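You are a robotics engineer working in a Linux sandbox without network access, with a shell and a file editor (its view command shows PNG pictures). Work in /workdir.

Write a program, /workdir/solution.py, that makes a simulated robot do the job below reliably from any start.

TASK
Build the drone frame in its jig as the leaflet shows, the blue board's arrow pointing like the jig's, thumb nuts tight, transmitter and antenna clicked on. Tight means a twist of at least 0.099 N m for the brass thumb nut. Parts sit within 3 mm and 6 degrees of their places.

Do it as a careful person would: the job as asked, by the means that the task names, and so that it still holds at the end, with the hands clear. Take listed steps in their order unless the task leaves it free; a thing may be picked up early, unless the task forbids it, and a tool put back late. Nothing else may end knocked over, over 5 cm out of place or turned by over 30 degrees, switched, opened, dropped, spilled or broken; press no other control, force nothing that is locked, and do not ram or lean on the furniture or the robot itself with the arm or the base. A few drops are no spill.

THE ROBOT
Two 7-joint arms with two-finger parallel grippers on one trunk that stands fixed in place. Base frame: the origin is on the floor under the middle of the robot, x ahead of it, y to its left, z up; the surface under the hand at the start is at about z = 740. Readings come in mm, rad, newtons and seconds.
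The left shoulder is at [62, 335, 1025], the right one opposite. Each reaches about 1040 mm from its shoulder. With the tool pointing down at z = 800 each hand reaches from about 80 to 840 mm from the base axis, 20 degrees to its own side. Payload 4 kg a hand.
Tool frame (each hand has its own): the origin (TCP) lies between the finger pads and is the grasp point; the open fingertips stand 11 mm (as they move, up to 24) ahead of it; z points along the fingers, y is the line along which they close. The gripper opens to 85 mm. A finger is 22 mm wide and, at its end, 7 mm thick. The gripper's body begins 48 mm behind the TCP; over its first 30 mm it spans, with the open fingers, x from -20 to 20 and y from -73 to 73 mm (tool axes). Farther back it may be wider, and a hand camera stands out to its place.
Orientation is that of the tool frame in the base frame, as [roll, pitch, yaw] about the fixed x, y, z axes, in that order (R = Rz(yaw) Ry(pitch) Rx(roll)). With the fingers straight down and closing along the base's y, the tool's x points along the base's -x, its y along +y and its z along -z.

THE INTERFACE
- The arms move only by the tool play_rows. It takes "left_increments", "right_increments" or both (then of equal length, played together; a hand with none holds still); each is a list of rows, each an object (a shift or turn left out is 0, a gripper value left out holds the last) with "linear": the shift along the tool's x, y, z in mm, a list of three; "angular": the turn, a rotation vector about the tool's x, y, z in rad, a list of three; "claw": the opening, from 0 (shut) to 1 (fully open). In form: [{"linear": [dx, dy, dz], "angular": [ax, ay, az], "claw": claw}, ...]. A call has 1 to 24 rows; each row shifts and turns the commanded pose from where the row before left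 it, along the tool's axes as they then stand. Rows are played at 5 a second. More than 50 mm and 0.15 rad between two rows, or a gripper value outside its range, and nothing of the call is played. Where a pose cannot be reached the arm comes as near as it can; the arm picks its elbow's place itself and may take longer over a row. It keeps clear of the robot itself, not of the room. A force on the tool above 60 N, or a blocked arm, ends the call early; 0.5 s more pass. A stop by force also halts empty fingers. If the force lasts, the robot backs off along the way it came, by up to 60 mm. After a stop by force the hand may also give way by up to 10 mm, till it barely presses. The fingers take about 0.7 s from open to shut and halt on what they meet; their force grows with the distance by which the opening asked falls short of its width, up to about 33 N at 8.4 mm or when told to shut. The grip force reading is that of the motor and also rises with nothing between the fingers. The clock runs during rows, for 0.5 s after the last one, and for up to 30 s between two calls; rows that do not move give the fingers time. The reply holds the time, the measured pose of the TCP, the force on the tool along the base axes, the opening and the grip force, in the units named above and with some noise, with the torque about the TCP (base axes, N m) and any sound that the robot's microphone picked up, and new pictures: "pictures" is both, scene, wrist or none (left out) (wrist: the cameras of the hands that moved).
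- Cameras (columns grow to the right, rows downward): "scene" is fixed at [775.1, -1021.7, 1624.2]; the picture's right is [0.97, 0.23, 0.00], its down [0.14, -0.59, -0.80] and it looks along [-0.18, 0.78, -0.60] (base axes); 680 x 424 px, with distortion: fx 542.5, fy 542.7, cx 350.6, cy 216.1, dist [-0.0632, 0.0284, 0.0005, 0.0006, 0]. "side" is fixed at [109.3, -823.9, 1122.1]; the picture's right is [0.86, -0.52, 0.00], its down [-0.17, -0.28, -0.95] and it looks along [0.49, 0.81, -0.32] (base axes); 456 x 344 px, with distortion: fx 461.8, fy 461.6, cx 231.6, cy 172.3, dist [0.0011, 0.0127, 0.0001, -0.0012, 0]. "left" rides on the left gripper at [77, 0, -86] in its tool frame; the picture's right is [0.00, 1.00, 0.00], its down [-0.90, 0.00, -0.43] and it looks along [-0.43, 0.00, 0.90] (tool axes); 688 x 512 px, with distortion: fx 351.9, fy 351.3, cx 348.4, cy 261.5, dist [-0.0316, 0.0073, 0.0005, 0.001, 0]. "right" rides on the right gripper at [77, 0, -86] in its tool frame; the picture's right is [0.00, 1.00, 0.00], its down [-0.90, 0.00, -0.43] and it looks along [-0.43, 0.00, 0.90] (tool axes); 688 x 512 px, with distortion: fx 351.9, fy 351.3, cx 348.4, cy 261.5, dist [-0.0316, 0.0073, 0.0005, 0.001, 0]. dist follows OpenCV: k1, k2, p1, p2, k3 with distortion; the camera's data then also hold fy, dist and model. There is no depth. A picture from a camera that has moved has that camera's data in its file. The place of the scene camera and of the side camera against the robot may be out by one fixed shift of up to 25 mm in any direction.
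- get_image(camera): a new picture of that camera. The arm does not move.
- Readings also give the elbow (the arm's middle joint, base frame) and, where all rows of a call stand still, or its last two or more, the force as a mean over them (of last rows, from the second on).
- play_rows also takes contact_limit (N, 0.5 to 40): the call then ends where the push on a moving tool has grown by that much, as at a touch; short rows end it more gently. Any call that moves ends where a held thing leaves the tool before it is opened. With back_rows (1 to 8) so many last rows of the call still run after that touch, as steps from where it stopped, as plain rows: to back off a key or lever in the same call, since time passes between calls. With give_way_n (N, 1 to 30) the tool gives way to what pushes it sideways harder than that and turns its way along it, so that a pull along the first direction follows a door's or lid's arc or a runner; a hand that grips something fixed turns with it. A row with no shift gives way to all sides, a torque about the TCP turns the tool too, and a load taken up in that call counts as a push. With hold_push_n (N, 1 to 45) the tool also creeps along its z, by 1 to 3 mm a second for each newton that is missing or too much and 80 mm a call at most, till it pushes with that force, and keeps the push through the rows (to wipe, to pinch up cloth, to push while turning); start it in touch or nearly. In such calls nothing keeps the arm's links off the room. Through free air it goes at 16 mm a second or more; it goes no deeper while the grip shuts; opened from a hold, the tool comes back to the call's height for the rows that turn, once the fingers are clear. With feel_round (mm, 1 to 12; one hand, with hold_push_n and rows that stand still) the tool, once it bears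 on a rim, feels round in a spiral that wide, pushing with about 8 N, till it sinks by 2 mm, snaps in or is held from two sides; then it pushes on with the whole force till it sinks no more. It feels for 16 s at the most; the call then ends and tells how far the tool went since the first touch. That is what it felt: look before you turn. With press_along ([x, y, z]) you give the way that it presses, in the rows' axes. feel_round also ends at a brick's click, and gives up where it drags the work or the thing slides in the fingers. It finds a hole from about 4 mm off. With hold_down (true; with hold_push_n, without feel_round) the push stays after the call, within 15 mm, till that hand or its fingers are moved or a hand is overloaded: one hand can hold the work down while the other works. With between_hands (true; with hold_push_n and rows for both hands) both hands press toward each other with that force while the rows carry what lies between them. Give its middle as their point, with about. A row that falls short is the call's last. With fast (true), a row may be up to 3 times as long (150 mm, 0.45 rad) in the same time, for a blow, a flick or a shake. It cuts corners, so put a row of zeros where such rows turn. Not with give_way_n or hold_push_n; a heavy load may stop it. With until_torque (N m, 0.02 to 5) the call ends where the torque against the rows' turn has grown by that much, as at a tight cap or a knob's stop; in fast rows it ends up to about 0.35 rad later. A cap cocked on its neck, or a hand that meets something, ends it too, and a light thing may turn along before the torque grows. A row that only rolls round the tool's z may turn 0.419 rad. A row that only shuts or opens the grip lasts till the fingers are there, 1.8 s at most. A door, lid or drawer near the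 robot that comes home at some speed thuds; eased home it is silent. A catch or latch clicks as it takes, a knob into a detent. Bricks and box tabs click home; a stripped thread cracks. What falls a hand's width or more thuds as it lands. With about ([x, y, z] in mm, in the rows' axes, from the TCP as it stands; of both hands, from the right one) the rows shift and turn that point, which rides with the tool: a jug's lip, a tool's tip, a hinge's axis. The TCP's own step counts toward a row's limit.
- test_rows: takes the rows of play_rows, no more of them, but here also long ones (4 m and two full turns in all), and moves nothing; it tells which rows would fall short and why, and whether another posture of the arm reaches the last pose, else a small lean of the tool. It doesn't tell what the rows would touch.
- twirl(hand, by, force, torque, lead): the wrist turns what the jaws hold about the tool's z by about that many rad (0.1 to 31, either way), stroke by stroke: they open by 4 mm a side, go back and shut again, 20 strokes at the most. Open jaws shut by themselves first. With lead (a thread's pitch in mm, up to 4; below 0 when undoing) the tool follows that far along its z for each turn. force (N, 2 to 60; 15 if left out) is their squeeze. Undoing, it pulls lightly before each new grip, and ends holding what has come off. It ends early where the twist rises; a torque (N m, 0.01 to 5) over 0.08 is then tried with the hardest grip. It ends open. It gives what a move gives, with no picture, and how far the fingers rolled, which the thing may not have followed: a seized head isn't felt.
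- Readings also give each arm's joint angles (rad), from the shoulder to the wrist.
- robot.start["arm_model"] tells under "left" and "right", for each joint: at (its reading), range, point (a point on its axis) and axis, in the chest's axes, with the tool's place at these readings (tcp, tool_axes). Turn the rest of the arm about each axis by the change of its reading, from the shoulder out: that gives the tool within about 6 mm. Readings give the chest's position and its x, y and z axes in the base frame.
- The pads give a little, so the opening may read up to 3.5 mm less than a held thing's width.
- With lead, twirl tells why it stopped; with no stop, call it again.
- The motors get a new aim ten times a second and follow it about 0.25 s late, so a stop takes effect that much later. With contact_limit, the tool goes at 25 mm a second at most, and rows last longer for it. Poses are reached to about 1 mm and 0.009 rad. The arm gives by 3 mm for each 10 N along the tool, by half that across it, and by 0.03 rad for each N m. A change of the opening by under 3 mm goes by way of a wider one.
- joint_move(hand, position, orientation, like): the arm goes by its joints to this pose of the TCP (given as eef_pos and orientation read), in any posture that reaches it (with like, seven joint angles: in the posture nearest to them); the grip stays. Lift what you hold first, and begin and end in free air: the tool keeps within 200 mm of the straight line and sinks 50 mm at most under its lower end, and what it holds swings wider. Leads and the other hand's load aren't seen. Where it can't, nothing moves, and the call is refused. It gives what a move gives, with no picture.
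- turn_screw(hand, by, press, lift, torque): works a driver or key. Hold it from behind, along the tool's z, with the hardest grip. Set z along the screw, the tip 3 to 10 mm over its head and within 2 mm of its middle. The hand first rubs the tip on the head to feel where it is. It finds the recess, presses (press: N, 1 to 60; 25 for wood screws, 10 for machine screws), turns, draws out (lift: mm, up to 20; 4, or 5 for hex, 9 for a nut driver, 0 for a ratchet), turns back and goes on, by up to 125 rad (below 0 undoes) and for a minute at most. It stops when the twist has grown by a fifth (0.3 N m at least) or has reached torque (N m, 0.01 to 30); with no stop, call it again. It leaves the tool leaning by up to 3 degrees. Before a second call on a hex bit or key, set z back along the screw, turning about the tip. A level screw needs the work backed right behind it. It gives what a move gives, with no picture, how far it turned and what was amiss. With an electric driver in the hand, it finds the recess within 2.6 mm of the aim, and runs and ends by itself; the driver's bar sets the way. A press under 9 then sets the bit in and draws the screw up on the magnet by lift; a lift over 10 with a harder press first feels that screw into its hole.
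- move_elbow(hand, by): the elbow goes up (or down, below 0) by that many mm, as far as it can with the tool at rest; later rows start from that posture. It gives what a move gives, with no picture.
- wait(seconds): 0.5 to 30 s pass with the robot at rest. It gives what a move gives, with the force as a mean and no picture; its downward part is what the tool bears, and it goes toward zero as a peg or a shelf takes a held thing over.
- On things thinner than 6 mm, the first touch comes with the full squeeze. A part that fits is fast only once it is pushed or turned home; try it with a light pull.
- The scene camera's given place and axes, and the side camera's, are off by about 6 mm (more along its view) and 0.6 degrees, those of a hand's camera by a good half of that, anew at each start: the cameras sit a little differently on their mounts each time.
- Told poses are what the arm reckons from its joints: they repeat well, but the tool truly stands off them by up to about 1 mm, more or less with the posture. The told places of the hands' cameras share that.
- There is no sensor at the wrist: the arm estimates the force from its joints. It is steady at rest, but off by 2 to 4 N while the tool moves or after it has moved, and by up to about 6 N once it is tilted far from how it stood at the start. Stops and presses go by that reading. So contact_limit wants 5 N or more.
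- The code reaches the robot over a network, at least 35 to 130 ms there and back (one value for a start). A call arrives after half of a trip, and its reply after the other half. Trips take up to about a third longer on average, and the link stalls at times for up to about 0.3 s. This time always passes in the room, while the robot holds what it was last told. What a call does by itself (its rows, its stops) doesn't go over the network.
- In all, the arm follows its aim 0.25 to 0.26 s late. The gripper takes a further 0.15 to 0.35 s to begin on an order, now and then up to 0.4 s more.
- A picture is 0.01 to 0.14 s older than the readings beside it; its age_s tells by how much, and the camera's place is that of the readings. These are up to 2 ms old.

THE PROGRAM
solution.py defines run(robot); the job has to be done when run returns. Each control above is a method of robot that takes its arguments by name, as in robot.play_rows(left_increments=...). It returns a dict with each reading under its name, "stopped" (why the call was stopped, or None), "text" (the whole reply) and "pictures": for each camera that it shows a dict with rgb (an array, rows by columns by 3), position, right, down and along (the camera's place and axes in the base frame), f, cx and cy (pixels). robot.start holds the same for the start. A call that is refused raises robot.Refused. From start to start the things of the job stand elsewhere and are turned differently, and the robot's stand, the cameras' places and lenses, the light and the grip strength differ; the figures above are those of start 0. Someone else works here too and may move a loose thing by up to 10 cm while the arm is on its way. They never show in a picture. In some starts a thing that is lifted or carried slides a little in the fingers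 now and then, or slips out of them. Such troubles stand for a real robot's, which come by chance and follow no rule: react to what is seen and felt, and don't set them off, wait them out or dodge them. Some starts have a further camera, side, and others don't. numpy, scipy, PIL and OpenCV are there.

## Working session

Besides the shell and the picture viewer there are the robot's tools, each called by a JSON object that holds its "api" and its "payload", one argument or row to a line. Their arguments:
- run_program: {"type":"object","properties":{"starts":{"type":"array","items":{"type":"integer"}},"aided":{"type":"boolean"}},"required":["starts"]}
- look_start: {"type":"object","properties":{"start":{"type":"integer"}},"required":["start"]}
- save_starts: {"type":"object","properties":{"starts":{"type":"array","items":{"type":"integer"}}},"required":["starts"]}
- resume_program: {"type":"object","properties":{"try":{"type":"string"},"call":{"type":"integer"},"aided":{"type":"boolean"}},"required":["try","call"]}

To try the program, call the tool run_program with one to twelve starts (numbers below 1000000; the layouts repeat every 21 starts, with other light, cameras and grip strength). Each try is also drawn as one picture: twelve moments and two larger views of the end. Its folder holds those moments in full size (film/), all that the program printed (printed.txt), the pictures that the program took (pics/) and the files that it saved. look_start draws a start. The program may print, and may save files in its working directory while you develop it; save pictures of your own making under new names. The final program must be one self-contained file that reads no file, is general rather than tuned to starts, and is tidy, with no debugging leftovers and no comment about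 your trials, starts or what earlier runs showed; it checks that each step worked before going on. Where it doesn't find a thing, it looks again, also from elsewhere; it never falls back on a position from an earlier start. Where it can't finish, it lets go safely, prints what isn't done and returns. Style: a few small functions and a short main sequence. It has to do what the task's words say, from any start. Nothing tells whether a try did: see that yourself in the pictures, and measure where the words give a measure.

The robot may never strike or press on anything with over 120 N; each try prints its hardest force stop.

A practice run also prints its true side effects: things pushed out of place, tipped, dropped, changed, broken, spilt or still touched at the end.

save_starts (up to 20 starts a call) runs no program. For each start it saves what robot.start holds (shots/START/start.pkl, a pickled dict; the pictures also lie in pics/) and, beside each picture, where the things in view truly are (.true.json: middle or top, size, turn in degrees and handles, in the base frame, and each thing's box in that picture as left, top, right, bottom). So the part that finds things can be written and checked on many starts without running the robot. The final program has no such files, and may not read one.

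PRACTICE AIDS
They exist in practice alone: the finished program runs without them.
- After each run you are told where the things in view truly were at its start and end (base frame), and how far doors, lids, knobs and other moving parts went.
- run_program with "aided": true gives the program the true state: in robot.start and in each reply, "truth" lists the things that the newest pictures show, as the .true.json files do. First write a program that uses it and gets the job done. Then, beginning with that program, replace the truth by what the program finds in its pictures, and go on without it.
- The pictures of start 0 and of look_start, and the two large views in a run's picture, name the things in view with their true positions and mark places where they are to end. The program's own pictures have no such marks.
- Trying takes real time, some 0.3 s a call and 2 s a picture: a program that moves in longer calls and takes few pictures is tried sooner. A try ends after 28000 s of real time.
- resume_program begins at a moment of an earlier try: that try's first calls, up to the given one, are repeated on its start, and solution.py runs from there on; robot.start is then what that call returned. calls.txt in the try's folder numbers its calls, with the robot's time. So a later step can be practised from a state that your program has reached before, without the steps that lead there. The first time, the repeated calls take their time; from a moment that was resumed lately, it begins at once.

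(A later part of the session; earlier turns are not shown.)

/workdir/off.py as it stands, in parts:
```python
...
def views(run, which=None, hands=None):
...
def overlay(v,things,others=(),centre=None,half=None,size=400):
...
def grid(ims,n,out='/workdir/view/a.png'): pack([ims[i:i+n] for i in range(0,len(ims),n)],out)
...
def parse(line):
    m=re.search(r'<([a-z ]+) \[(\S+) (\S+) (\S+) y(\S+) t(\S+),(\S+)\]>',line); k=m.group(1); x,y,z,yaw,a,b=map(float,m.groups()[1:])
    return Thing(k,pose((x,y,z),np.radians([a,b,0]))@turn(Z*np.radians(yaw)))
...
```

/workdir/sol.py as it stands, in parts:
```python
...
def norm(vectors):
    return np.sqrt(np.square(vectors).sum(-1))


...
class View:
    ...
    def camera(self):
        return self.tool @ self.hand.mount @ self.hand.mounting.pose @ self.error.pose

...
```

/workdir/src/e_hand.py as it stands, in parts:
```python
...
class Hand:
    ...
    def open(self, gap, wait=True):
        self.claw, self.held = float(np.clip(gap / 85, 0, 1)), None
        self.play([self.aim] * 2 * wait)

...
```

{"api": "run_program", "payload": {
  "starts": [105,106,107,110,111,112,113,114]
}}

```text
start 105: the program ran to its end; ended at 2229 s after 1764 calls; force stops 0; side effects: none; picture: runs/017_start105/film.png
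truly, at the start (base frame, mm): bottom plate middle [419.0, 146.0, 770.0], turned -169.0 degrees; middle plate middle [455.0, 264.0, 751.0], turned 174.0 degrees; top plate middle [673.0, 354.0, 754.0], turned -92.0 degrees; orange motor arm middle [515.0, -140.0, 757.0], turned -88.0 degrees; orange motor arm middle [595.0, -118.0, 757.0], turned -120.0 degrees; silver motor arm middle [362.0, -96.0, 757.0], turned -68.0 degrees; silver motor arm middle [688.0, -138.0, 757.0], turned -92.0 degrees; purple spacer middle [654.0, -377.0, 755.0], turned -144.0 degrees; purple spacer middle [792.0, -128.0, 755.0], turned 69.0 degrees; purple spacer middle [455.0, -277.0, 763.0], turned -1.0 degrees; purple spacer middle [670.0, 25.0, 764.0], turned -99.0 degrees; red speed controller middle [508.0, 450.0, 754.0], turned -72.0 degrees; blue flight controller middle [342.0, 458.0, 744.0], turned -177.0 degrees; orange camera middle [787.0, 472.0, 750.0], turned -151.0 degrees; brass thumb nut middle [760.0, -348.0, 745.0], turned -49.0 degrees; brass thumb nut middle [352.0, -318.0, 745.0], turned 34.0 degrees
truly, at the end (base frame, mm): bottom plate middle [588.0, 101.0, 789.0], turned 90.0 degrees; middle plate middle [455.0, 264.0, 751.0], turned 174.0 degrees; top plate middle [673.0, 354.0, 754.0], turned -92.0 degrees; orange motor arm middle [640.0, 24.0, 793.0], turned -29.0 degrees; orange motor arm middle [607.0, 32.0, 772.0], turned -50.0 degrees; silver motor arm middle [362.0, -96.0, 757.0], turned -68.0 degrees; silver motor arm middle [688.0, -138.0, 757.0], turned -92.0 degrees; purple spacer middle [654.0, -377.0, 755.0], turned -144.0 degrees; purple spacer middle [792.0, -128.0, 755.0], turned 69.0 degrees; purple spacer middle [455.0, -277.0,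 763.0], turned -1.0 degrees; purple spacer middle [439.0, 2.0, 755.0], turned -180.0 degrees; red speed controller middle [508.0, 450.0, 754.0], turned -72.0 degrees; blue flight controller middle [342.0, 458.0, 744.0], turned -177.0 degrees; orange camera middle [787.0, 472.0, 750.0], turned -151.0 degrees; brass thumb nut middle [760.0, -348.0, 745.0], turned -49.0 degrees; brass thumb nut middle [352.0, -318.0, 745.0], turned 34.0 degrees
Not finished: no orange arm is found. Still to fit: orange arm, silver arm, silver arm, middle plate, transmitter, red board, blue board, spacer, spacer, spacer, spacer, camera, top plate, nut, nut, nut, nut, antenna

start 106: the program ran to its end; ended at 1395 s after 1160 calls; force stops 0; side effects: none; picture: runs/017_start106/film.png
truly, at the start (base frame, mm): bottom plate middle [382.0, 197.0, 765.0], turned -47.0 degrees; middle plate middle [633.0, 220.0, 765.0], turned 23.0 degrees; top plate middle [659.0, 242.0, 754.0], turned -78.0 degrees; orange motor arm middle [401.0, 36.0, 757.0], turned 100.0 degrees; orange motor arm middle [548.0, -324.0, 757.0], turned 26.0 degrees; silver motor arm middle [388.0, -102.0, 757.0], turned -22.0 degrees; silver motor arm middle [652.0, -283.0, 757.0], turned -83.0 degrees; purple spacer middle [402.0, -316.0, 755.0], turned -159.0 degrees; purple spacer middle [710.0, -278.0, 755.0], turned -41.0 degrees; purple spacer middle [671.0, -373.0, 755.0], turned -116.0 degrees; purple spacer middle [625.0, -444.0, 763.0], turned 15.0 degrees; red speed controller middle [469.0, 373.0, 754.0], turned -88.0 degrees; blue flight controller middle [749.0, 94.0, 744.0], turned -64.0 degrees; orange camera middle [793.0, 185.0, 750.0], turned 8.0 degrees; brass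 thumb nut middle [638.0, -56.0, 754.0], turned -69.0 degrees; brass thumb nut middle [397.0, -210.0, 745.0], turned -46.0 degrees
truly, at the end (base frame, mm): bottom plate middle [589.0, -50.0, 789.0], turned -90.0 degrees; middle plate middle [633.0, 220.0, 765.0], turned 23.0 degrees; top plate middle [659.0, 242.0, 754.0], turned -78.0 degrees; orange motor arm middle [642.0, -118.0, 784.0], turned -39.0 degrees; orange motor arm middle [543.0, -117.0, 813.0], turned -143.0 degrees; silver motor arm middle [388.0, -102.0, 757.0], turned -22.0 degrees; silver motor arm middle [652.0, -283.0, 757.0], turned -83.0 degrees; purple spacer middle [402.0, -316.0, 755.0], turned -159.0 degrees; purple spacer middle [710.0, -278.0, 755.0], turned -41.0 degrees; purple spacer middle [671.0, -373.0, 755.0], turned -116.0 degrees; purple spacer middle [625.0, -444.0, 763.0], turned 15.0 degrees; red speed controller middle [469.0, 373.0, 754.0], turned -88.0 degrees; blue flight controller middle [749.0, 94.0, 744.0], turned -64.0 degrees; orange camera middle [793.0, 185.0, 750.0], turned 8.0 degrees; brass thumb nut middle [495.0, 125.0, 745.0], turned -69.0 degrees; brass thumb nut middle [397.0, -210.0, 745.0], turned -46.0 degrees
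Not finished: the orange arm is not where it was. Still to fit: orange arm, silver arm, silver arm, middle plate, transmitter, red board, blue board, spacer, spacer, spacer, spacer, camera, top plate, nut, nut, nut, nut, antenna

start 107: the program ran to its end; ended at 473 s after 414 calls; force stops 0; side effects: none; picture: runs/017_start107/film.png
truly, at the start (base frame, mm): bottom plate middle [452.0, 237.0, 770.0], turned 2.0 degrees; middle plate middle [677.0, 336.0, 764.0], turned -163.0 degrees; top plate middle [722.0, 372.0, 754.0], turned -91.0 degrees; orange motor arm middle [606.0, -320.0, 757.0], turned -180.0 degrees; orange motor arm middle [463.0, 103.0, 757.0], turned 91.0 degrees; silver motor arm middle [611.0, -119.0, 757.0], turned -94.0 degrees; silver motor arm middle [788.0, -167.0, 757.0], turned -6.0 degrees; purple spacer middle [526.0, -270.0, 755.0], turned 9.0 degrees; purple spacer middle [616.0, -232.0, 763.0], turned -147.0 degrees; purple spacer middle [336.0, -163.0, 755.0], turned 170.0 degrees; purple spacer middle [669.0, -55.0, 755.0], turned 61.0 degrees; red speed controller middle [460.0, 493.0, 754.0], turned -89.0 degrees; blue flight controller middle [722.0, 474.0, 744.0], turned -157.0 degrees; orange camera middle [371.0, 389.0, 750.0], turned 101.0 degrees; brass thumb nut middle [445.0, -26.0, 745.0], turned -102.0 degrees; brass thumb nut middle [421.0, -86.0, 745.0], turned 153.0 degrees
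truly, at the end (base frame, mm): bottom plate middle [452.0, 237.0, 770.0], turned 2.0 degrees; middle plate middle [677.0, 336.0, 764.0], turned -163.0 degrees; top plate middle [722.0, 372.0, 754.0], turned -91.0 degrees; orange motor arm middle [606.0, -320.0, 757.0], turned -180.0 degrees; orange motor arm middle [463.0, 103.0, 757.0], turned 91.0 degrees; silver motor arm middle [611.0, -119.0, 757.0], turned -94.0 degrees; silver motor arm middle [788.0, -167.0, 757.0], turned -6.0 degrees; purple spacer middle [526.0, -270.0, 755.0], turned 9.0 degrees; purple spacer middle [616.0, -232.0, 763.0], turned -147.0 degrees; purple spacer middle [336.0, -163.0, 755.0], turned 170.0 degrees; purple spacer middle [669.0, -55.0, 755.0], turned 61.0 degrees; red speed controller middle [460.0, 493.0, 754.0], turned -89.0 degrees; blue flight controller middle [722.0, 474.0, 744.0], turned -157.0 degrees; orange camera middle [371.0, 389.0, 750.0], turned 101.0 degrees; brass thumb nut middle [445.0, -26.0, 745.0], turned -102.0 degrees; brass thumb nut middle [421.0, -86.0, 745.0], turned 153.0 degrees
Not finished: the fingers do not get round the transmitter. Still to fit: bottom plate, orange arm, orange arm, silver arm, silver arm, middle plate, transmitter, red board, blue board, spacer, spacer, spacer, spacer, camera, top plate, nut, nut, nut, nut, antenna

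start 110: the program ran to its end; ended at 2333 s after 1743 calls; force stops 0; side effects: none; picture: runs/017_start110/film.png
truly, at the start (base frame, mm): bottom plate middle [499.0, 244.0, 772.0], turned 38.0 degrees; middle plate middle [716.0, 281.0, 765.0], turned 104.0 degrees; top plate middle [716.0, 330.0, 754.0], turned -89.0 degrees; orange motor arm middle [611.0, -172.0, 757.0], turned 93.0 degrees; orange motor arm middle [381.0, 59.0, 757.0], turned 54.0 degrees; silver motor arm middle [414.0, -95.0, 757.0], turned -17.0 degrees; silver motor arm middle [690.0, -160.0, 757.0], turned -97.0 degrees; purple spacer middle [407.0, -232.0, 755.0], turned 18.0 degrees; purple spacer middle [496.0, -399.0, 755.0], turned -95.0 degrees; purple spacer middle [350.0, -202.0, 755.0], turned -137.0 degrees; purple spacer middle [627.0, -298.0, 763.0], turned 112.0 degrees; red speed controller middle [574.0, 460.0, 754.0], turned -99.0 degrees; blue flight controller middle [833.0, 414.0, 744.0], turned -115.0 degrees; orange camera middle [345.0, 344.0, 750.0], turned -16.0 degrees; brass thumb nut middle [765.0, -377.0, 745.0], turned -13.0 degrees; brass thumb nut middle [785.0, -182.0, 745.0], turned 91.0 degrees
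truly, at the end (base frame, mm): bottom plate middle [436.0, -28.0, 765.0], turned 144.0 degrees; middle plate middle [638.0, 51.0, 778.0], turned -90.0 degrees; top plate middle [625.0, 4.0, 770.0], turned 76.0 degrees; orange motor arm middle [493.0, -48.0, 764.0], turned 30.0 degrees; orange motor arm middle [457.0, -1.0, 767.0], turned 129.0 degrees; silver motor arm middle [553.0, 94.0, 754.0], turned 171.0 degrees; silver motor arm middle [452.0, 31.0, 759.0], turned 25.0 degrees; purple spacer middle [407.0, -232.0, 755.0], turned 18.0 degrees; purple spacer middle [496.0, -399.0, 755.0], turned -95.0 degrees; purple spacer middle [350.0, -202.0, 755.0], turned -137.0 degrees; purple spacer middle [627.0, -298.0, 763.0], turned 112.0 degrees; red speed controller middle [574.0, 460.0, 754.0], turned -99.0 degrees; blue flight controller middle [833.0, 414.0, 744.0], turned -115.0 degrees; orange camera middle [345.0, 344.0, 750.0], turned -16.0 degrees; brass thumb nut middle [765.0, -377.0, 745.0], turned -13.0 degrees; brass thumb nut middle [785.0, -182.0, 745.0], turned 91.0 degrees
  return _methods._mean(a, axis=axis, dtype=dtype,
  ret = ret.dtype.type(ret / rcount)
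Not finished: no middle plate is found. Still to fit: middle plate, transmitter, red board, blue board, spacer, spacer, spacer, spacer, camera, top plate, nut, nut, nut, nut, antenna

start 111: the program ran to its end; ended at 2284 s after 1517 calls; force stops 0; side effects: none; picture: runs/017_start111/film.png
truly, at the start (base frame, mm): bottom plate middle [426.0, 128.0, 771.0], turned -95.0 degrees; middle plate middle [546.0, 167.0, 763.0], turned 102.0 degrees; top plate middle [672.0, 145.0, 754.0], turned -90.0 degrees; orange motor arm middle [688.0, -262.0, 757.0], turned -111.0 degrees; orange motor arm middle [400.0, -153.0, 757.0], turned 26.0 degrees; silver motor arm middle [430.0, -64.0, 757.0], turned -9.0 degrees; silver motor arm middle [765.0, -252.0, 757.0], turned 93.0 degrees; purple spacer middle [631.0, -171.0, 764.0], turned -14.0 degrees; purple spacer middle [491.0, -145.0, 755.0], turned -150.0 degrees; purple spacer middle [795.0, -367.0, 755.0], turned 16.0 degrees; purple spacer middle [515.0, -294.0, 755.0], turned -101.0 degrees; red speed controller middle [548.0, 313.0, 754.0], turned -91.0 degrees; blue flight controller middle [740.0, 338.0, 744.0], turned -78.0 degrees; orange camera middle [959.0, 233.0, 750.0], turned -35.0 degrees; brass thumb nut middle [513.0, -398.0, 753.0], turned 76.0 degrees; brass thumb nut middle [724.0, -519.0, 745.0], turned -37.0 degrees
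truly, at the end (base frame, mm): bottom plate middle [638.0, -49.0, 789.0], turned -90.0 degrees; middle plate middle [639.0, -50.0, 783.0], turned -90.0 degrees; top plate middle [672.0, 145.0, 754.0], turned -90.0 degrees; orange motor arm middle [585.0, -117.0, 784.0], turned -141.0 degrees; orange motor arm middle [703.0, -70.0, 767.0], turned -43.0 degrees; silver motor arm middle [691.0, 19.0, 784.0], turned 40.0 degrees; silver motor arm middle [586.0, 20.0, 784.0], turned 140.0 degrees; purple spacer middle [631.0, -171.0, 764.0], turned -14.0 degrees; purple spacer middle [491.0, -145.0, 755.0], turned -150.0 degrees; purple spacer middle [795.0, -367.0, 755.0], turned 16.0 degrees; purple spacer middle [515.0, -294.0, 755.0], turned -101.0 degrees; red speed controller middle [548.0, 313.0, 754.0], turned -91.0 degrees; blue flight controller middle [740.0, 338.0, 744.0], turned -78.0 degrees; brass thumb nut middle [513.0, -398.0, 753.0], turned 76.0 degrees; brass thumb nut middle [724.0, -519.0, 745.0], turned -37.0 degrees; brass thumb nut middle [606.0, -285.0, 745.0], turned -17.0 degrees
Not finished: the transmitter cannot be gripped. Still to fit: transmitter, red board, blue board, spacer, spacer, spacer, spacer, camera, top plate, nut, nut, nut, nut, antenna

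start 112: the program ran to its end; ended at 1937 s after 1727 calls; force stops 0; side effects: none; picture: runs/017_start112/film.png
truly, at the start (base frame, mm): bottom plate middle [455.0, 236.0, 765.0], turned 84.0 degrees; middle plate middle [724.0, 339.0, 764.0], turned -18.0 degrees; top plate middle [764.0, 332.0, 754.0], turned -103.0 degrees; orange motor arm middle [352.0, -297.0, 757.0], turned 54.0 degrees; orange motor arm middle [653.0, -112.0, 757.0], turned -45.0 degrees; silver motor arm middle [694.0, -377.0, 757.0], turned 20.0 degrees; silver motor arm middle [426.0, -1.0, 757.0], turned 141.0 degrees; purple spacer middle [720.0, -304.0, 763.0], turned 3.0 degrees; purple spacer middle [582.0, -339.0, 755.0], turned -134.0 degrees; purple spacer middle [496.0, -131.0, 755.0], turned 89.0 degrees; purple spacer middle [447.0, -213.0, 755.0], turned 162.0 degrees; red speed controller middle [523.0, 498.0, 754.0], turned -113.0 degrees; blue flight controller middle [722.0, 233.0, 749.0], turned -165.0 degrees; orange camera middle [838.0, 484.0, 750.0], turned -7.0 degrees; brass thumb nut middle [488.0, -340.0, 745.0], turned 120.0 degrees; brass thumb nut middle [733.0, -215.0, 747.0], turned 43.0 degrees
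truly, at the end (base frame, mm): bottom plate middle [638.0, 100.0, 789.0], turned 90.0 degrees; middle plate middle [724.0, 339.0, 764.0], turned -18.0 degrees; top plate middle [764.0, 332.0, 754.0], turned -103.0 degrees; orange motor arm middle [691.0, 32.0, 784.0], turned -40.0 degrees; orange motor arm middle [628.0, 34.0, 766.0], turned -141.0 degrees; silver motor arm middle [694.0, -377.0, 757.0], turned 20.0 degrees; silver motor arm middle [408.0, 44.0, 757.0], turned 132.0 degrees; purple spacer middle [720.0, -304.0, 763.0], turned 3.0 degrees; purple spacer middle [582.0, -339.0, 755.0], turned -134.0 degrees; purple spacer middle [496.0, -131.0, 755.0], turned 89.0 degrees; purple spacer middle [447.0, -213.0, 755.0], turned 162.0 degrees; red speed controller middle [523.0, 498.0, 754.0], turned -113.0 degrees; blue flight controller middle [471.0, 50.0, 744.0], turned 157.0 degrees; orange camera middle [838.0, 484.0, 750.0], turned -7.0 degrees; brass thumb nut middle [488.0, -340.0, 745.0], turned 120.0 degrees; brass thumb nut middle [733.0, -215.0, 747.0], turned 43.0 degrees
Not finished: no orange arm is found. Still to fit: orange arm, silver arm, silver arm, middle plate, transmitter, red board, blue board, spacer, spacer, spacer, spacer, camera, top plate, nut, nut, nut, nut, antenna

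start 113: the program ran to its end; ended at 62 s after 33 calls; force stops 0; side effects: none; picture: runs/017_start113/film.png
truly, at the start (base frame, mm): bottom plate middle [449.0, 143.0, 765.0], turned 120.0 degrees; middle plate middle [641.0, 379.0, 765.0], turned 26.0 degrees; top plate middle [694.0, 333.0, 754.0], turned -110.0 degrees; orange motor arm middle [481.0, -124.0, 757.0], turned 95.0 degrees; orange motor arm middle [831.0, -209.0, 757.0], turned 62.0 degrees; silver motor arm middle [613.0, -111.0, 757.0], turned -95.0 degrees; silver motor arm middle [733.0, -77.0, 757.0], turned -175.0 degrees; purple spacer middle [636.0, -288.0, 764.0], turned 85.0 degrees; purple spacer middle [419.0, -60.0, 755.0], turned 140.0 degrees; purple spacer middle [676.0, -357.0, 755.0], turned 21.0 degrees; purple spacer middle [683.0, -143.0, 755.0], turned -87.0 degrees; red speed controller middle [503.0, 507.0, 754.0], turned -93.0 degrees; blue flight controller middle [689.0, 227.0, 752.0], turned -64.0 degrees; orange camera middle [862.0, 451.0, 750.0], turned 41.0 degrees; brass thumb nut middle [622.0, -343.0, 745.0], turned 77.0 degrees; brass thumb nut middle [800.0, -24.0, 745.0], turned -152.0 degrees
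truly, at the end (base frame, mm): bottom plate middle [449.0, 143.0, 765.0], turned 120.0 degrees; middle plate middle [641.0, 379.0, 765.0], turned 26.0 degrees; top plate middle [694.0, 333.0, 754.0], turned -110.0 degrees; orange motor arm middle [481.0, -124.0, 757.0], turned 95.0 degrees; orange motor arm middle [831.0, -209.0, 757.0], turned 62.0 degrees; silver motor arm middle [613.0, -111.0, 757.0], turned -95.0 degrees; silver motor arm middle [733.0, -77.0, 757.0], turned -175.0 degrees; purple spacer middle [636.0, -288.0, 764.0], turned 85.0 degrees; purple spacer middle [419.0, -60.0, 755.0], turned 140.0 degrees; purple spacer middle [676.0, -357.0, 755.0], turned 21.0 degrees; purple spacer middle [683.0, -143.0, 755.0], turned -87.0 degrees; red speed controller middle [503.0, 507.0, 754.0], turned -93.0 degrees; blue flight controller middle [689.0, 227.0, 752.0], turned -64.0 degrees; orange camera middle [862.0, 451.0, 750.0], turned 41.0 degrees; brass thumb nut middle [622.0, -343.0, 745.0], turned 77.0 degrees; brass thumb nut middle [690.0, 169.0, 754.0], turned -178.0 degrees
Not finished: the left arm does not get there. Still to fit: bottom plate, orange arm, orange arm, silver arm, silver arm, middle plate, transmitter, red board, blue board, spacer, spacer, spacer, spacer, camera, top plate, nut, nut, nut, nut, antenna

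start 114: the program ran to its end; ended at 4110 s after 2793 calls; force stops 0; side effects: none; picture: runs/017_start114/film.png
truly, at the start (base frame, mm): bottom plate middle [398.0, 321.0, 773.0], turned -163.0 degrees; middle plate middle [731.0, 417.0, 758.0], turned 177.0 degrees; top plate middle [650.0, 341.0, 754.0], turned -89.0 degrees; orange motor arm middle [275.0, -226.0, 757.0], turned -125.0 degrees; orange motor arm middle [377.0, 83.0, 757.0], turned 70.0 degrees; silver motor arm middle [336.0, -53.0, 757.0], turned 16.0 degrees; silver motor arm middle [639.0, -116.0, 757.0], turned -133.0 degrees; purple spacer middle [758.0, -183.0, 755.0], turned -153.0 degrees; purple spacer middle [834.0, -144.0, 755.0], turned 59.0 degrees; purple spacer middle [544.0, -191.0, 755.0], turned -34.0 degrees; purple spacer middle [385.0, -115.0, 755.0], turned -141.0 degrees; red speed controller middle [485.0, 453.0, 754.0], turned -80.0 degrees; blue flight controller middle [326.0, 424.0, 744.0], turned -46.0 degrees; orange camera middle [825.0, 502.0, 750.0], turned -116.0 degrees; brass thumb nut middle [551.0, -57.0, 745.0], turned 145.0 degrees; brass thumb nut middle [653.0, -305.0, 753.0], turned -109.0 degrees
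truly, at the end (base frame, mm): bottom plate middle [588.0, 100.0, 789.0], turned -90.0 degrees; middle plate middle [588.0, 100.0, 783.0], turned -90.0 degrees; top plate middle [588.0, 100.0, 806.0], turned 89.0 degrees; orange motor arm middle [535.0, 32.0, 784.0], turned -141.0 degrees; orange motor arm middle [641.0, 31.0, 784.0], turned -40.0 degrees; silver motor arm middle [641.0, 169.0, 784.0], turned 40.0 degrees; silver motor arm middle [535.0, 168.0, 784.0], turned 141.0 degrees; purple spacer middle [567.0, 58.0, 789.0], turned -134.0 degrees; purple spacer middle [609.0, 57.0, 789.0], turned -112.0 degrees; red speed controller middle [588.0, 99.0, 777.0], turned 180.0 degrees; blue flight controller middle [588.0, 100.0, 785.0], turned -90.0 degrees; orange camera middle [588.0, 44.0, 784.0], turned -90.0 degrees; brass thumb nut middle [551.0, -57.0, 745.0], turned 145.0 degrees; brass thumb nut middle [653.0, -305.0, 753.0], turned -109.0 degrees; brass thumb nut middle [399.0, -257.0, 745.0], turned -59.0 degrees; brass thumb nut middle [419.0, 0.0, 745.0], turned -121.0 degrees
Not finished: no top plate is found. Still to fit: top plate, nut, nut, nut, nut, antenna
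```

```bash
cd /workdir; Q=1 V=2 W=260 ./lg 017_start113 48 62; echo; G="TROUBLE|DROP|again|STEP|seated|located" W=130 ./lg 017_start107 0 200; G="plan" W=150 ./lg 017_start107 0 130
```

```text
48.1 . l move_elbow {'by': 150} [631.30 96.20 967.70 y0.3 l-0.9,-2.4] e(2.59 1.22 0.19 -0.53 -1.45 0.22) g85.2 F[0.4, 0.2, 1.8] q[3.1, -1.1, 1.7, 1.0, -2.0, -1.7, 2.2] {'left hand out of reach, approached as far as the arm can': 'row 1'}
48.9 . l 7 [632.10 97.00 973.10 y0.3 l-0.9,-2.4] e(254.47 -2.79 -13.01 -0.89 -2.41 0.32) g85.2 F[0.7, 2.9, -0.5] q[3.1, -1.1, 1.7, 1.0, -2.0, -1.7, 2.2] {'left hand out of reach, approached as far as the arm can': 'row 1 (row 1: joint 1 at its end (1 is at the
61.6 . l joint_move {'position': [500.0, 489.15000000000003, 940.0], 'orientation': [3.141592653589793, 0, 0], 'like': [2.391, -0.826, 1.386, 1.569, 0.817, 1.707, 0]} [500.10 490.00 940.10 y-0.0 l-0.3,-0.1] e(-132.00 393.00 -33.00 0.57 2.29 -0.33) g85.2 F[-0.5

103.2 STEP 0 bottom plate cpu 35
140.0 located <transmitter [651.03 215.03 748.81 y-34.4 t-0.0,0.0]> 0.67 [0.67, 0.70]
143.9 located <transmitter [651.07 215.03 748.63 y-34.6 t-0.0,0.0]> 0.69 [0.70, 0.75]
151.9 TROUBLE the fingers do not get round the transmitter
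160.6 again [<transmitter [651.15 215.13 748.04 y-34.6 t0.2,0.4]>]
164.3 located <transmitter [651.01 215.11 748.48 y-34.5 t0.0,-0.0]> 0.62 [0.62, 0.64]
167.2 located <transmitter [651.01 214.89 748.56 y-34.7 t-0.0,-0.0]> 0.69 [0.68, 0.71]
170.8 TROUBLE the fingers do not get round the transmitter
179.3 again [<transmitter [651.32 215.02 748.17 y-34.6 t0.1,-0.1]>]
182.9 located <transmitter [650.89 215.00 748.50 y-34.4 t-0.0,0.0]> 0.67 [0.67, 0.70]
186.6 located <transmitter [651.05 215.16 748.05 y-34.6 t0.0,0.0]> 0.70 [0.69, 0.72]
195.4 TROUBLE the fingers do not get round the transmitter
103.2 plan <transmitter [650.98 214.99 748.43 y-34.5 t-0.3,0.2]> 3.21 left [0.00 0.00 25.98 y0.0 l-0.0,-0.0] False 1
```

```bash
cd /workdir && for s in 105 106 112; do echo == $s; G="TROUBLE [^p]|DROP|again|seated" W=100 ./lg 017_start$s | head -17; done
```

```text
== 105
149.3 DROP <spacer [420.11 -0.08 807.98 y157.3 t0.0,-0.1]>
157.4 again [<spacer [438.32 1.21 738.57 y-49.5 t-0.0,0.6]>]
213.2 seated bottom plate (0.21 -0.30 -0.36 0.09 -0.12 -0.16) 0.72
233.2 DROP <orange arm [608.72 57.07 824.07 y-40.1 t-0.1,-0.1]>
241.1 again [<orange arm [605.43 56.33 795.40 y-42.4 t11.3,13.4]>]
277.8 . l 2 {hp: 9, fr: 3} [679.20 -3.20 797.20 y8.5 l2.4,3.4] g29.3 F[0.5, 3.0, 3.1] stopped in row
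338.9 seated orange arm (0.49 -0.24 0.07 0.43 0.20 0.56) 0.28
349.4 TROUBLE the orange arm is not where it was
363.6 again []
495.4 TROUBLE no orange arm is found
511.8 again []
589.5 TROUBLE the orange arm is not where it was
600.5 again []
729.8 TROUBLE no orange arm is found
742.3 again []
876.8 TROUBLE no orange arm is found
889.2 again []
== 106
154.7 DROP <nut [345.24 -0.20 757.44 y134.9 t-0.1,-0.2]>
168.8 again [<nut [343.89 0.42 740.11 y-75.2 t5.3,6.4]>]
230.1 seated bottom plate (-0.16 0.11 -0.50 -0.10 -0.02 0.14) 0.67
263.1 seated orange arm (-0.04 0.59 -0.54 0.20 0.10 0.68) 0.57
286.1 DROP <orange arm [566.81 -91.21 824.33 y-139.7 t0.0,-0.1]>
294.1 again [<orange arm [577.19 -79.18 800.93 y-137.4 t12.2,-12.0]>]
298.9 TROUBLE the orange arm is not where it was
307.3 again []
377.6 TROUBLE the orange arm is not where it was
386.0 again []
517.2 TROUBLE the orange arm is not where it was
525.4 again []
652.5 TROUBLE no orange arm is found
662.2 again [<orange arm [575.96 -79.80 800.56 y-137.0 t14.9,-9.2]>]
666.8 TROUBLE the orange arm is not where it was
674.9 again [<orange arm [577.04 -80.66 805.62 y-138.1 t16.4,-13.8]>]
679.6 TROUBLE the orange arm is not where it was
== 112
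159.2 DROP <blue board [660.03 187.55 842.87 y-151.7 t-12.5,-4.2]>
167.0 again [<blue board [702.27 235.34 745.46 y-90.2 t-17.1,0.3]>]
224.7 seated bottom plate (0.18 0.11 -0.13 0.49 -0.07 0.03) 0.67
241.4 DROP <orange arm [659.02 57.79 846.49 y-39.9 t0.2,0.1]>
248.8 again [<orange arm [590.99 -56.61 739.91 y-34.9 t0.0,-0.3]>]
287.0 seated orange arm (0.08 0.45 -0.65 0.29 -0.06 0.49) 0.60
305.9 DROP <orange arm [609.85 26.54 846.10 y-107.9 t-0.1,-0.0]>
317.7 again [<orange arm [609.57 39.41 766.29 y-98.7 t12.9,-2.3]>]
337.2 DROP <orange arm [617.10 57.40 824.46 y-139.9 t0.1,0.1]>
349.7 again []
461.1 TROUBLE no orange arm is found
474.9 again []
595.6 TROUBLE no orange arm is found
607.8 again []
725.0 TROUBLE no orange arm is found
738.6 again []
854.6 TROUBLE no orange arm is found
```

```bash
cd /workdir && export OMP_NUM_THREADS=1 OPENBLAS_NUM_THREADS=1; cat > at <<'E'
#!/usr/bin/env python
# at RUN:TIME[:k] ... : the (k-th) last picture up to that time, cropped about the jig/part (H=half width px)
from off import *
import sys,os
ims=[]
for a in sys.argv[1:]:
    run,t,*k=a.split(':')
    if '_' not in run: run=sorted(glob.glob(f'/workdir/runs/*_start{run}'))[-1].split('/')[-1]
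    n=0; part=None; fresh=False
    for l in open(f'/workdir/runs/{run}/log.txt'):
        w=l.split()
        try: tt=float(w[0])
        except: continue
        if tt>float(t)+.05: break
        if '# picture' in l: n=int(w[-1]); fresh=False
        if w[1] in('again','located','DROP') and '<' in l: part=parse(l); fresh=w[1]!='DROP'
    v=views(run,[n-int(k[0] if k else 0)])[0]; H=float(os.environ.get('H',0))
    c=part.middle if part else None
    ims.append(overlay(v,[part] if fresh and not os.environ.get('NO') else [],centre=c,half=H*350/norm(v.camera[:3,3]-c) if H else None,size=int(os.environ.get('S',400))))
grid(ims,int(os.environ.get('N',3)))
E
chmod +x at; H=110 ./at 105:241.1 105:338.9 105:349.4 106:294.1 106:298.9 112:317.7 112:349.7 107:140 107:143.9
```

```text
(no output)
```

View /workdir/view/a.png

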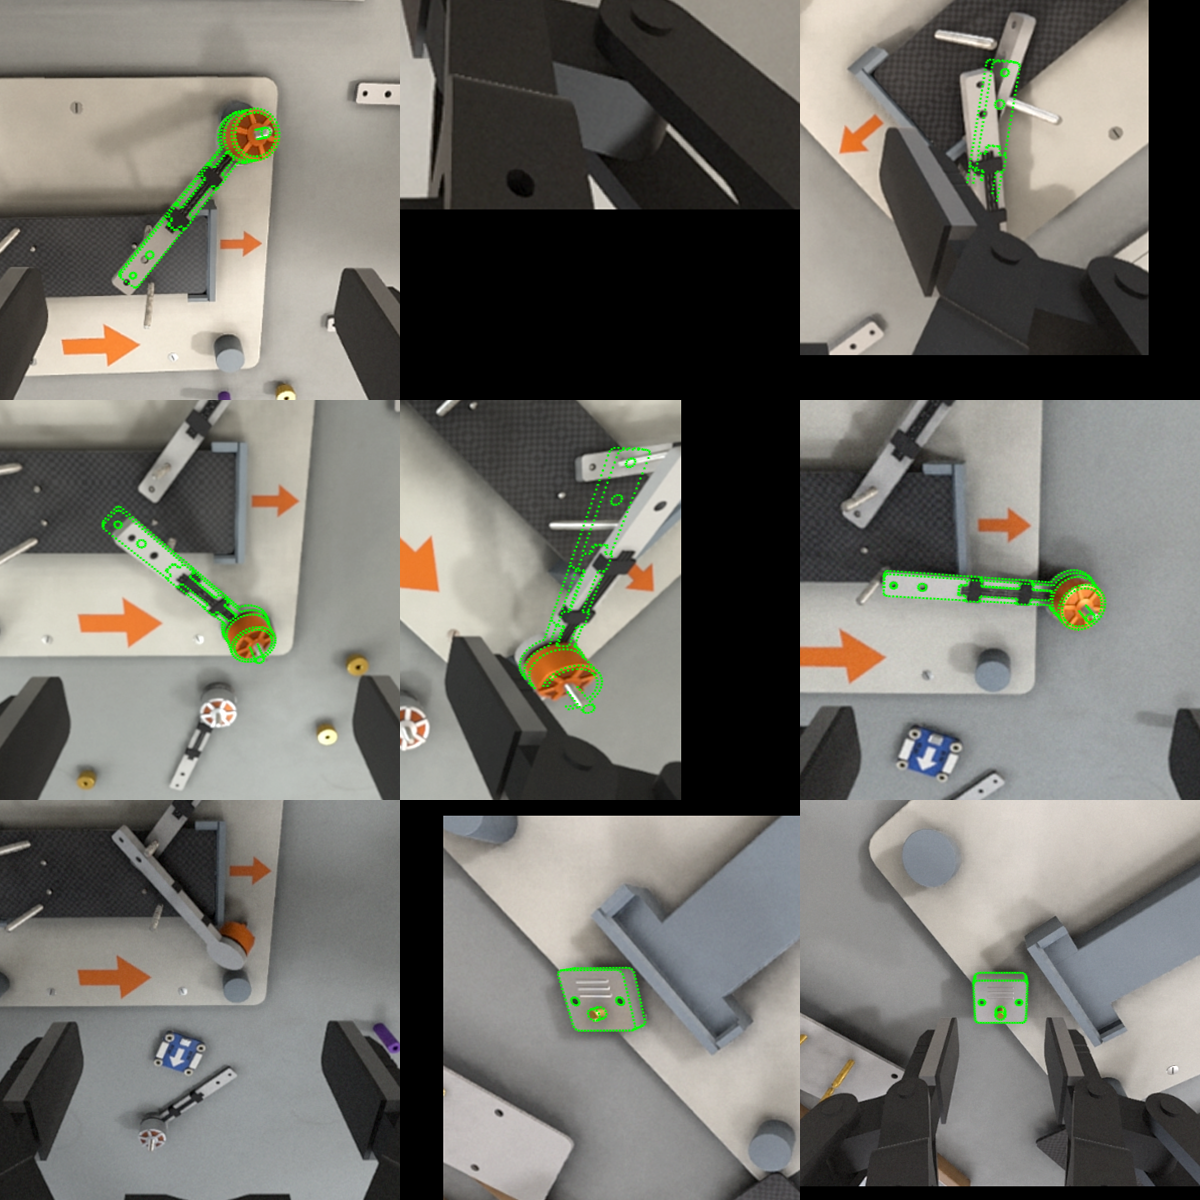

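```bash
cd /workdir && grep -c DROP runs/017*/log.txt | tr '\n' ' '; grep -h "slipped out" runs/017*/log.txt | tr '\n' ';'; for s in 110 111; do echo == $s; G="TROUBLE [^p]|DROP| again \[|seated" W=100 ./lg 017_start$s | head -42 | sed 's/TROUBLE/T/' | cut -c1-75; done
```

```text
runs/017_start105/log.txt:2 runs/017_start106/log.txt:2 runs/017_start107/log.txt:0 runs/017_start110/log.txt:4 runs/017_start111/log.txt:4 runs/017_start112/log.txt:4 runs/017_start113/log.txt:0 runs/017_start114/log.txt:9   475.8 TROUBLE the silver arm slipped out of the fingers;  579.2 TROUBLE the top plate slipped out of the fingers;== 110
194.9 seated bottom plate (0.40 0.40 -0.41 -0.11 -0.04 -0.21) 0.70
230.4 seated orange arm (-0.17 0.54 -0.56 0.16 0.06 0.01) 0.56
272.2 seated orange arm (0.50 0.07 0.01 -0.33 -0.07 1.16) 0.65
295.3 DROP <silver arm [698.18 -117.26 807.87 y-96.8 t0.4,-0.5]>
314.9 again [<silver arm [697.00 -113.32 740.09 y-95.7 t0.0,-0.1]>]
325.9 T the silver arm is not where it was
339.6 again [<silver arm [287.72 -71.85 739.78 y-24.8 t0.3,-0.3]>]
378.8 seated silver arm (-0.13 0.26 -0.45 0.15 0.12 -0.55) 0.58
396.0 DROP <silver arm [397.37 -21.51 845.49 y33.2 t-0.1,0.4]>
409.1 again [<silver arm [358.76 -86.80 739.62 y-54.8 t0.2,0.2]>]
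440.4 DROP <silver arm [617.19 93.42 823.82 y140.1 t-0.2,0.0]>
455.2 again [<silver arm [617.65 89.98 805.60 y137.6 t-13.0,-17.3]>]
475.8 T the silver arm slipped out of the fingers
486.1 again [<silver arm [643.60 89.38 777.05 y157.2 t-2.0,-16.4]>]
559.9 seated silver arm (0.59 0.15 0.77 -0.21 -0.28 -0.39) 0.58
579.2 T the top plate slipped out of the fingers
589.2 again []
610.2 DROP <middle plate [657.02 154.69 840.54 y-0.3 t0.0,-0.2]>
617.4 again [<middle plate [653.24 202.20 744.93 y14.0 t-8.0,-0.5]>]
770.1 T the middle plate does not go on
801.1 again [<middle plate [369.99 -50.07 744.03 y-44.1 t1.6,-3.3]>]
851.8 seated middle plate (-0.99 -0.39 -4.05 -2.06 0.91 -1.66) 0.42
851.8 T the middle plate does not sit right
869.6 again []
971.6 seated middle plate (0.17 1.02 -3.97 -1.73 0.63 -0.18) 0.49
971.6 T the middle plate does not sit right
985.6 again []
1115.3 T no middle plate is found
1128.5 again []
1268.5 T no middle plate is found
1282.2 again []
1419.3 T no middle plate is found
1432.7 again []
1566.5 T no middle plate is found
1580.3 again []
1722.3 T no middle plate is found
1735.8 again []
1875.7 T no middle plate is found
1888.8 again []
2027.6 T no middle plate is found
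2041.2 again []
2173.9 T no middle plate is found
== 111
150.1 DROP <antenna [444.33 0.07 758.96 y-112.2 t0.2,-0.1]>
163.0 again [<antenna [445.27 1.45 739.51 y-170.7 t-0.3,0.1]>]
190.0 seated bottom plate (0.20 -0.18 -0.14 0.34 -0.24 0.08) 0.66
209.2 DROP <orange arm [684.32 -162.73 846.15 y-79.4 t0.2,-0.1]>
218.0 again [<orange arm [686.87 -128.02 758.54 y-63.0 t11.4,-0.0]>]
253.3 seated orange arm (0.02 0.55 -0.40 0.12 -0.04 0.31) 0.61
294.2 seated orange arm (0.63 0.09 -1.14 -0.24 -0.26 -0.27) 0.56
441.1 T the silver arm does not go on
469.2 again [<silver arm [395.18 33.06 740.26 y90.5 t-0.2,-1.2]>]
543.3 seated silver arm (0.41 -0.17 -0.44 0.25 -0.01 -0.41) 0.59
573.8 seated silver arm (-0.23 0.14 -0.30 0.30 0.04 0.15) 0.55
726.4 T the middle plate does not go on
750.6 again [<middle plate [370.56 -0.72 740.40 y-67.2 t0.1,-0.1]>]
874.0 T the middle plate does not go on
898.3 again [<middle plate [370.78 1.16 740.34 y-67.4 t0.1,-0.1]>]
969.8 DROP <middle plate [638.23 -49.82 823.25 y-89.4 t0.1,-0.1]>
982.1 again []
1143.5 seated middle plate (0.32 -0.01 -0.03 -0.07 -0.20 0.26) 0.54
1166.1 DROP <transmitter [638.38 16.32 791.13 y-89.9 t0.2,0.0]>
1175.1 again []
1236.0 T the transmitter cannot be gripped
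1259.2 again []
1320.4 T the transmitter cannot be gripped
1337.7 again []
1380.8 T the transmitter is not where it was
1396.2 again []
1478.3 T the transmitter is not where it was
1489.3 again []
1574.4 T the transmitter is not where it was
1584.7 again []
1663.9 T the transmitter is not where it was
1672.8 again []
1748.9 T the transmitter is not where it was
1758.0 again []
1838.7 T the transmitter is not where it was
1848.9 again []
1933.6 T the transmitter is not where it was
1942.6 again []
2004.1 T the transmitter cannot be gripped
2026.1 again []
2104.6 T the transmitter is not where it was
2113.9 again []
```

```bash
cd /workdir && G="TROUBLE [^p]|DROP| again \[|seated" W=100 ./lg 017_start114 0 2000 | sed 's/TROUBLE/T/' | cut -c1-75
```

```text
164.7 DROP <nut [419.69 -0.47 758.12 y-90.0 t-0.2,0.1]>
173.8 again [<nut [418.82 0.59 740.22 y127.9 t4.9,0.8]>]
207.2 seated bottom plate (-0.01 0.47 -0.33 0.04 0.01 0.25) 0.73
234.5 DROP <orange arm [545.50 11.59 845.09 y-56.7 t-0.2,0.3]>
247.4 again [<orange arm [483.78 7.50 770.64 y-70.4 t16.1,0.6]>]
287.7 seated orange arm (0.03 0.42 -0.44 0.10 -0.10 -0.03) 0.55
323.6 seated orange arm (-0.24 0.55 -0.11 -0.12 0.27 -0.39) 0.71
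341.2 DROP <silver arm [444.96 -58.12 780.18 y-90.0 t0.1,0.1]>
351.2 again [<silver arm [448.07 -11.68 739.86 y-95.7 t-0.2,0.0]>]
392.4 seated silver arm (-0.38 -0.40 -0.58 0.06 0.01 -0.26) 0.57
432.6 seated silver arm (0.51 0.10 -0.29 0.47 0.13 -0.71) 0.56
476.4 seated middle plate (-0.08 -0.58 0.15 0.09 0.31 -0.01) 0.60
509.3 seated transmitter (0.15 -0.78 0.09 0.14 -0.08 -0.16) 0.64
527.5 DROP <red board [543.39 251.10 848.50 y94.0 t0.2,0.1]>
536.0 again [<red board [531.56 251.40 740.42 y-84.6 t-0.9,1.7]>]
571.7 seated red board (0.33 0.10 0.06 -0.16 0.16 -0.11) 0.70
595.8 DROP <blue board [553.89 142.61 845.84 y-84.6 t-0.0,0.2]>
604.7 again [<blue board [534.53 166.51 770.80 y-81.9 t-0.4,-0.9]>]
624.1 T the left arm does not get there
652.3 again [<blue board [446.11 -76.28 739.69 y-44.6 t0.2,0.1]>]
689.9 seated blue board (0.18 0.10 -0.19 -0.02 0.28 -0.27) 0.66
726.6 seated spacer (-0.02 -0.32 -0.21 -0.09 -0.02 0.00) 0.60
750.4 DROP <spacer [610.68 142.79 825.14 y179.8 t-0.0,-0.3]>
758.5 again []
797.8 seated spacer (-0.40 0.14 -0.66 0.16 -0.22 0.00) 0.56
829.9 seated spacer (0.16 0.06 -0.56 -0.28 0.19 0.00) 0.56
878.5 T the spacer is not where it was
889.3 again [<spacer [669.08 56.19 738.02 y-146.9 t12.1,36.2]>]
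895.7 T the spacer is not where it was
906.0 again [<spacer [674.22 63.00 737.06 y-152.4 t7.3,32.5]>]
913.8 T the spacer is not where it was
923.2 again [<spacer [677.82 63.34 739.56 y-152.6 t20.9,19.1]>]
931.4 T the spacer is not where it was
941.5 again []
994.1 DROP <spacer [459.92 -49.70 842.99 y-0.3 t0.4,-74.8]>
1008.4 again [<spacer [365.33 -152.29 746.06 y178.7 t33.3,84.8]>]
1038.2 T the fingers do not get round the spacer
1053.2 again [<spacer [365.09 -152.60 745.76 y-93.6 t33.1,86.7]>]
1068.1 T the spacer is not where it was
1082.2 again [<spacer [364.95 -152.61 745.98 y103.7 t33.1,86.6]>]
1110.7 T the fingers do not get round the spacer
1133.2 again [<spacer [365.26 -152.68 745.71 y-13.8 t33.0,85.8]>]
1154.5 T the spacer is not where it was
1170.3 again []
1217.5 T the spacer is not where it was
1243.0 again [<spacer [365.15 -152.75 745.78 y-55.5 t32.7,85.8]>]
1288.7 T the left arm was stopped
1313.2 again [<spacer [419.01 50.04 738.79 y95.0 t-0.1,0.7]>]
1355.8 seated spacer (-0.26 -0.07 -0.58 -0.17 0.05 0.00) 0.46
1381.2 DROP <camera [623.01 158.57 843.03 y-95.9 t-0.4,-0.1]>
1397.9 again [<camera [718.37 239.03 740.52 y85.3 t0.3,-0.1]>]
1445.7 seated camera (-0.12 -0.46 1.15 0.56 -0.25 0.06) 0.58
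1473.9 DROP <top plate [588.28 98.49 823.22 y89.6 t-0.1,0.1]>
1491.5 again []
1674.0 T no top plate is found
1698.5 again []
1876.7 T no top plate is found
1899.2 again []
```

```bash
cd /workdir && V=1 W=150 ./lg 017_start111 294 400 | grep -v picture; V=1 W=150 ./lg 017_start111 573 670 | grep -v picture;
```

```text
294.2 seated orange arm (0.63 0.09 -1.14 -0.24 -0.26 -0.27) 0.56
294.2 STEP 3 silver arm cpu 61
296.1 . r move_elbow {'by': 150} [551.40 -149.00 840.90 y-94.7 l-3.6,-0.9] g37.2 F[1.1, 0.7, -1.2] {'right hand out of reach, approached as far as the
302.9 located <silver arm [767.39 -293.39 740.51 y92.6 t0.0,-0.0]> 0.58 [0.58, 0.61]
305.9 located <silver arm [767.41 -293.39 740.53 y92.6 t0.0,-0.0]> 0.61 [0.61, 0.63]
312.2 . r 6 {cl: 6} [767.30 -280.70 764.50 y92.9 l0.0,-0.0] g24.0 F[0.3, 1.1, 0.8]
313.8 grasped [-0.2, 0.0, 1.13]
319.0 held (0.20 0.07 -0.01 0.02 0.03 -0.21) [0.50, 0.46]
319.0 off (-0.61 1.15 -9.24 -0.31 -0.31 0.16)
320.9 held (0.00 0.01 -0.00 -0.01 0.01 0.02) [0.48, 0.44]
320.9 off (-0.10 0.11 -0.44 -0.34 -0.23 0.14)
329.1 . r 24 {cl: 8} [669.60 0.30 838.70 y39.6 l0.2,-0.1] g12.4 F[0.3, -0.3, 1.1] TOUCH6"}
329.1 short silver arm 47.12 (-1.13 -0.60 -47.12 -0.14 0.05 0.11)
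335.0 . r 2 {hp: 9, fr: 3} [669.50 -1.60 803.90 y39.4 l0.4,0.2] g12.4 F[-0.5, -0.3, 0.9] stopped in row 2 (right hand): it sank and bears again, or is
337.4 . r 9 {cl: 8} [668.70 0.40 803.30 y39.9 l-0.1,0.1] g12.4 F[1.0, -0.9, 0.8] TOUCH6"}
337.4 short silver arm 11.80 (-0.17 -0.51 -11.80 0.21 -0.18 -0.17)
345.4 . r 2 {hp: 14, fr: 3} [668.10 -1.50 802.10 y39.9 l0.7,-0.6] g12.4 F[-0.2, 1.0, 0.1] stopped in row 2 (right hand): it sank and bears again, or i
347.7 . r 8 {cl: 8} [668.50 -0.30 801.70 y39.9 l0.3,-0.1] g12.4 F[0.1, 0.5, 0.9] TOUCH5"}
347.7 short silver arm 10.11 (-0.05 -0.01 -10.11 -0.27 0.02 -0.17)
364.9 . r 2 {hp: 20, fr: 3} [668.40 0.90 800.80 y39.2 l-0.3,0.1] g12.4 F[-2.8, -6.1, 8.5] {'the right went': [-0.3, 0.7, -0.6]}
367.1 . r 7 {cl: 8} [668.10 0.90 801.20 y40.8 l0.1,0.1] g12.4 F[0.6, -1.7, 1.1] TOUCH5"}
367.1 short silver arm 9.67 (0.29 -0.96 -9.67 0.00 -0.12 -1.09)
369.0 held (-0.36 0.03 -1.46 -1.81 -6.38 0.21) [0.27, 0.42]
369.0 off (0.63 -0.76 -7.90 4.65 -3.54 -0.29)
371.3 held (-0.00 0.03 -0.00 -0.73 -0.05 -0.00) [0.49, 0.45]
371.3 off (0.27 -1.22 0.36 0.19 0.84 -0.12)
382.6 . r 24 {cl: 8} [666.90 -2.90 803.30 y40.0 l5.9,-3.3] g12.4 F[1.1, -0.5, 0.4] TOUCH22"}
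382.6 short silver arm 11.85 (0.61 0.57 -11.85 0.18 0.02 -0.10)
399.8 . r 2 {hp: 9, fr: 3} [668.40 -3.60 802.30 y39.5 l5.2,-2.2] g12.4 F[2.8, 3.0, 6.0] {'the right went': [1.6, -1.1, -0.7]}
573.8 seated silver arm (-0.23 0.14 -0.30 0.30 0.04 0.15) 0.55
573.8 STEP 5 middle plate cpu 71
579.6 located <middle plate [545.45 166.33 752.97 y102.6 t0.0,-0.0]> 0.46 [0.48, 0.48]
583.2 located <middle plate [545.78 166.40 752.59 y102.6 t-0.0,-0.0]> 0.72 [0.65, 0.67]
587.3 . l 5 {cl: 6} [542.30 180.90 782.20 y102.5 l0.0,-0.1] g46.0 F[0.0, 1.0, -1.6]
589.1 grasped [-0.39, -0.0, -0.38]
597.7 held (-0.12 -0.02 0.17 0.04 -0.37 -0.15) [0.59, 0.56]
597.7 off (-1.15 -1.04 -7.70 -0.22 0.10 -0.24)
599.8 held (0.00 -0.01 -0.03 0.05 -0.06 -0.00) [0.57, 0.53]
599.8 off (0.37 -0.39 0.11 0.10 0.25 -0.29)
611.9 . l 24 {cl: 8} [639.00 -65.90 806.80 y-89.8 l-0.4,-0.2] g34.0 F[-0.8, 0.7, 7.1]
611.9 short middle plate 4.42 (-0.55 0.76 -4.42 -0.00 0.36 -0.05)
622.7 . l 2 {hp: 9, fr: 3} [639.20 -64.60 806.70 y-89.2 l-2.0,-0.1] g34.0 F[-0.9, -0.5, 0.3] stopped in row 2 (left hand): it sank and bears again, or
625.0 . l 5 {cl: 8} [638.80 -65.60 806.60 y-89.5 l-0.7,-0.0] g34.0 F[0.8, 0.3, 0.9] TOUCH5"}
625.0 short middle plate 4.15 (-0.18 0.61 -4.15 0.28 0.18 -0.34)
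642.1 . l 2 {hp: 14, fr: 3} [638.20 -66.20 806.00 y-90.0 l-1.0,-1.5] g34.0 F[0.0, 4.1, 11.7] {'the left went': [-0.6, -0.8, -0.6]}
644.2 . l 4 {cl: 8} [638.60 -66.30 805.90 y-89.3 l-0.5,-0.3] g34.0 F[-2.1, 0.8, 16.2]
644.2 short middle plate 3.49 (-0.09 1.22 -3.49 0.11 0.47 -0.51)
653.8 . l 2 {hp: 20, fr: 3} [639.10 -64.90 805.60 y-86.4 l-1.1,0.0] g34.0 F[0.5, 0.6, 1.1] stopped in row 2 (left hand): it sank and bears again, or i
655.9 . l 4 {cl: 8} [638.00 -65.50 805.30 y-89.1 l-0.6,0.4] g34.0 F[-3.9, 1.8, 7.3]
655.9 short middle plate 2.86 (0.96 0.48 -2.86 0.23 -0.28 -0.74)
657.8 held (-1.09 -0.42 -2.84 -0.08 -6.16 1.65) [0.29, 0.54]
657.8 off (-1.59 -0.64 -9.57 -6.07 0.03 1.88)
659.9 held (-0.03 -0.02 0.07 0.02 0.03 0.02) [0.62, 0.58]
659.9 off (-0.46 0.42 -0.32 0.08 -0.10 -0.03)
668.1 . l 24 {cl: 8} [638.40 -63.90 805.40 y-88.3 l-6.5,-0.5] g34.0 F[0.9, -0.3, 0.7] TOUCH24"}
668.1 short middle plate 4.24 (-0.36 0.99 -4.24 0.03 0.52 -0.11)
```

```bash
cd /workdir && export OMP_NUM_THREADS=1 OPENBLAS_NUM_THREADS=1; NO=1 S=460 ./at 111:340 111:395 111:620 111:685 110:579 110:720
```

```text
(no output)
```

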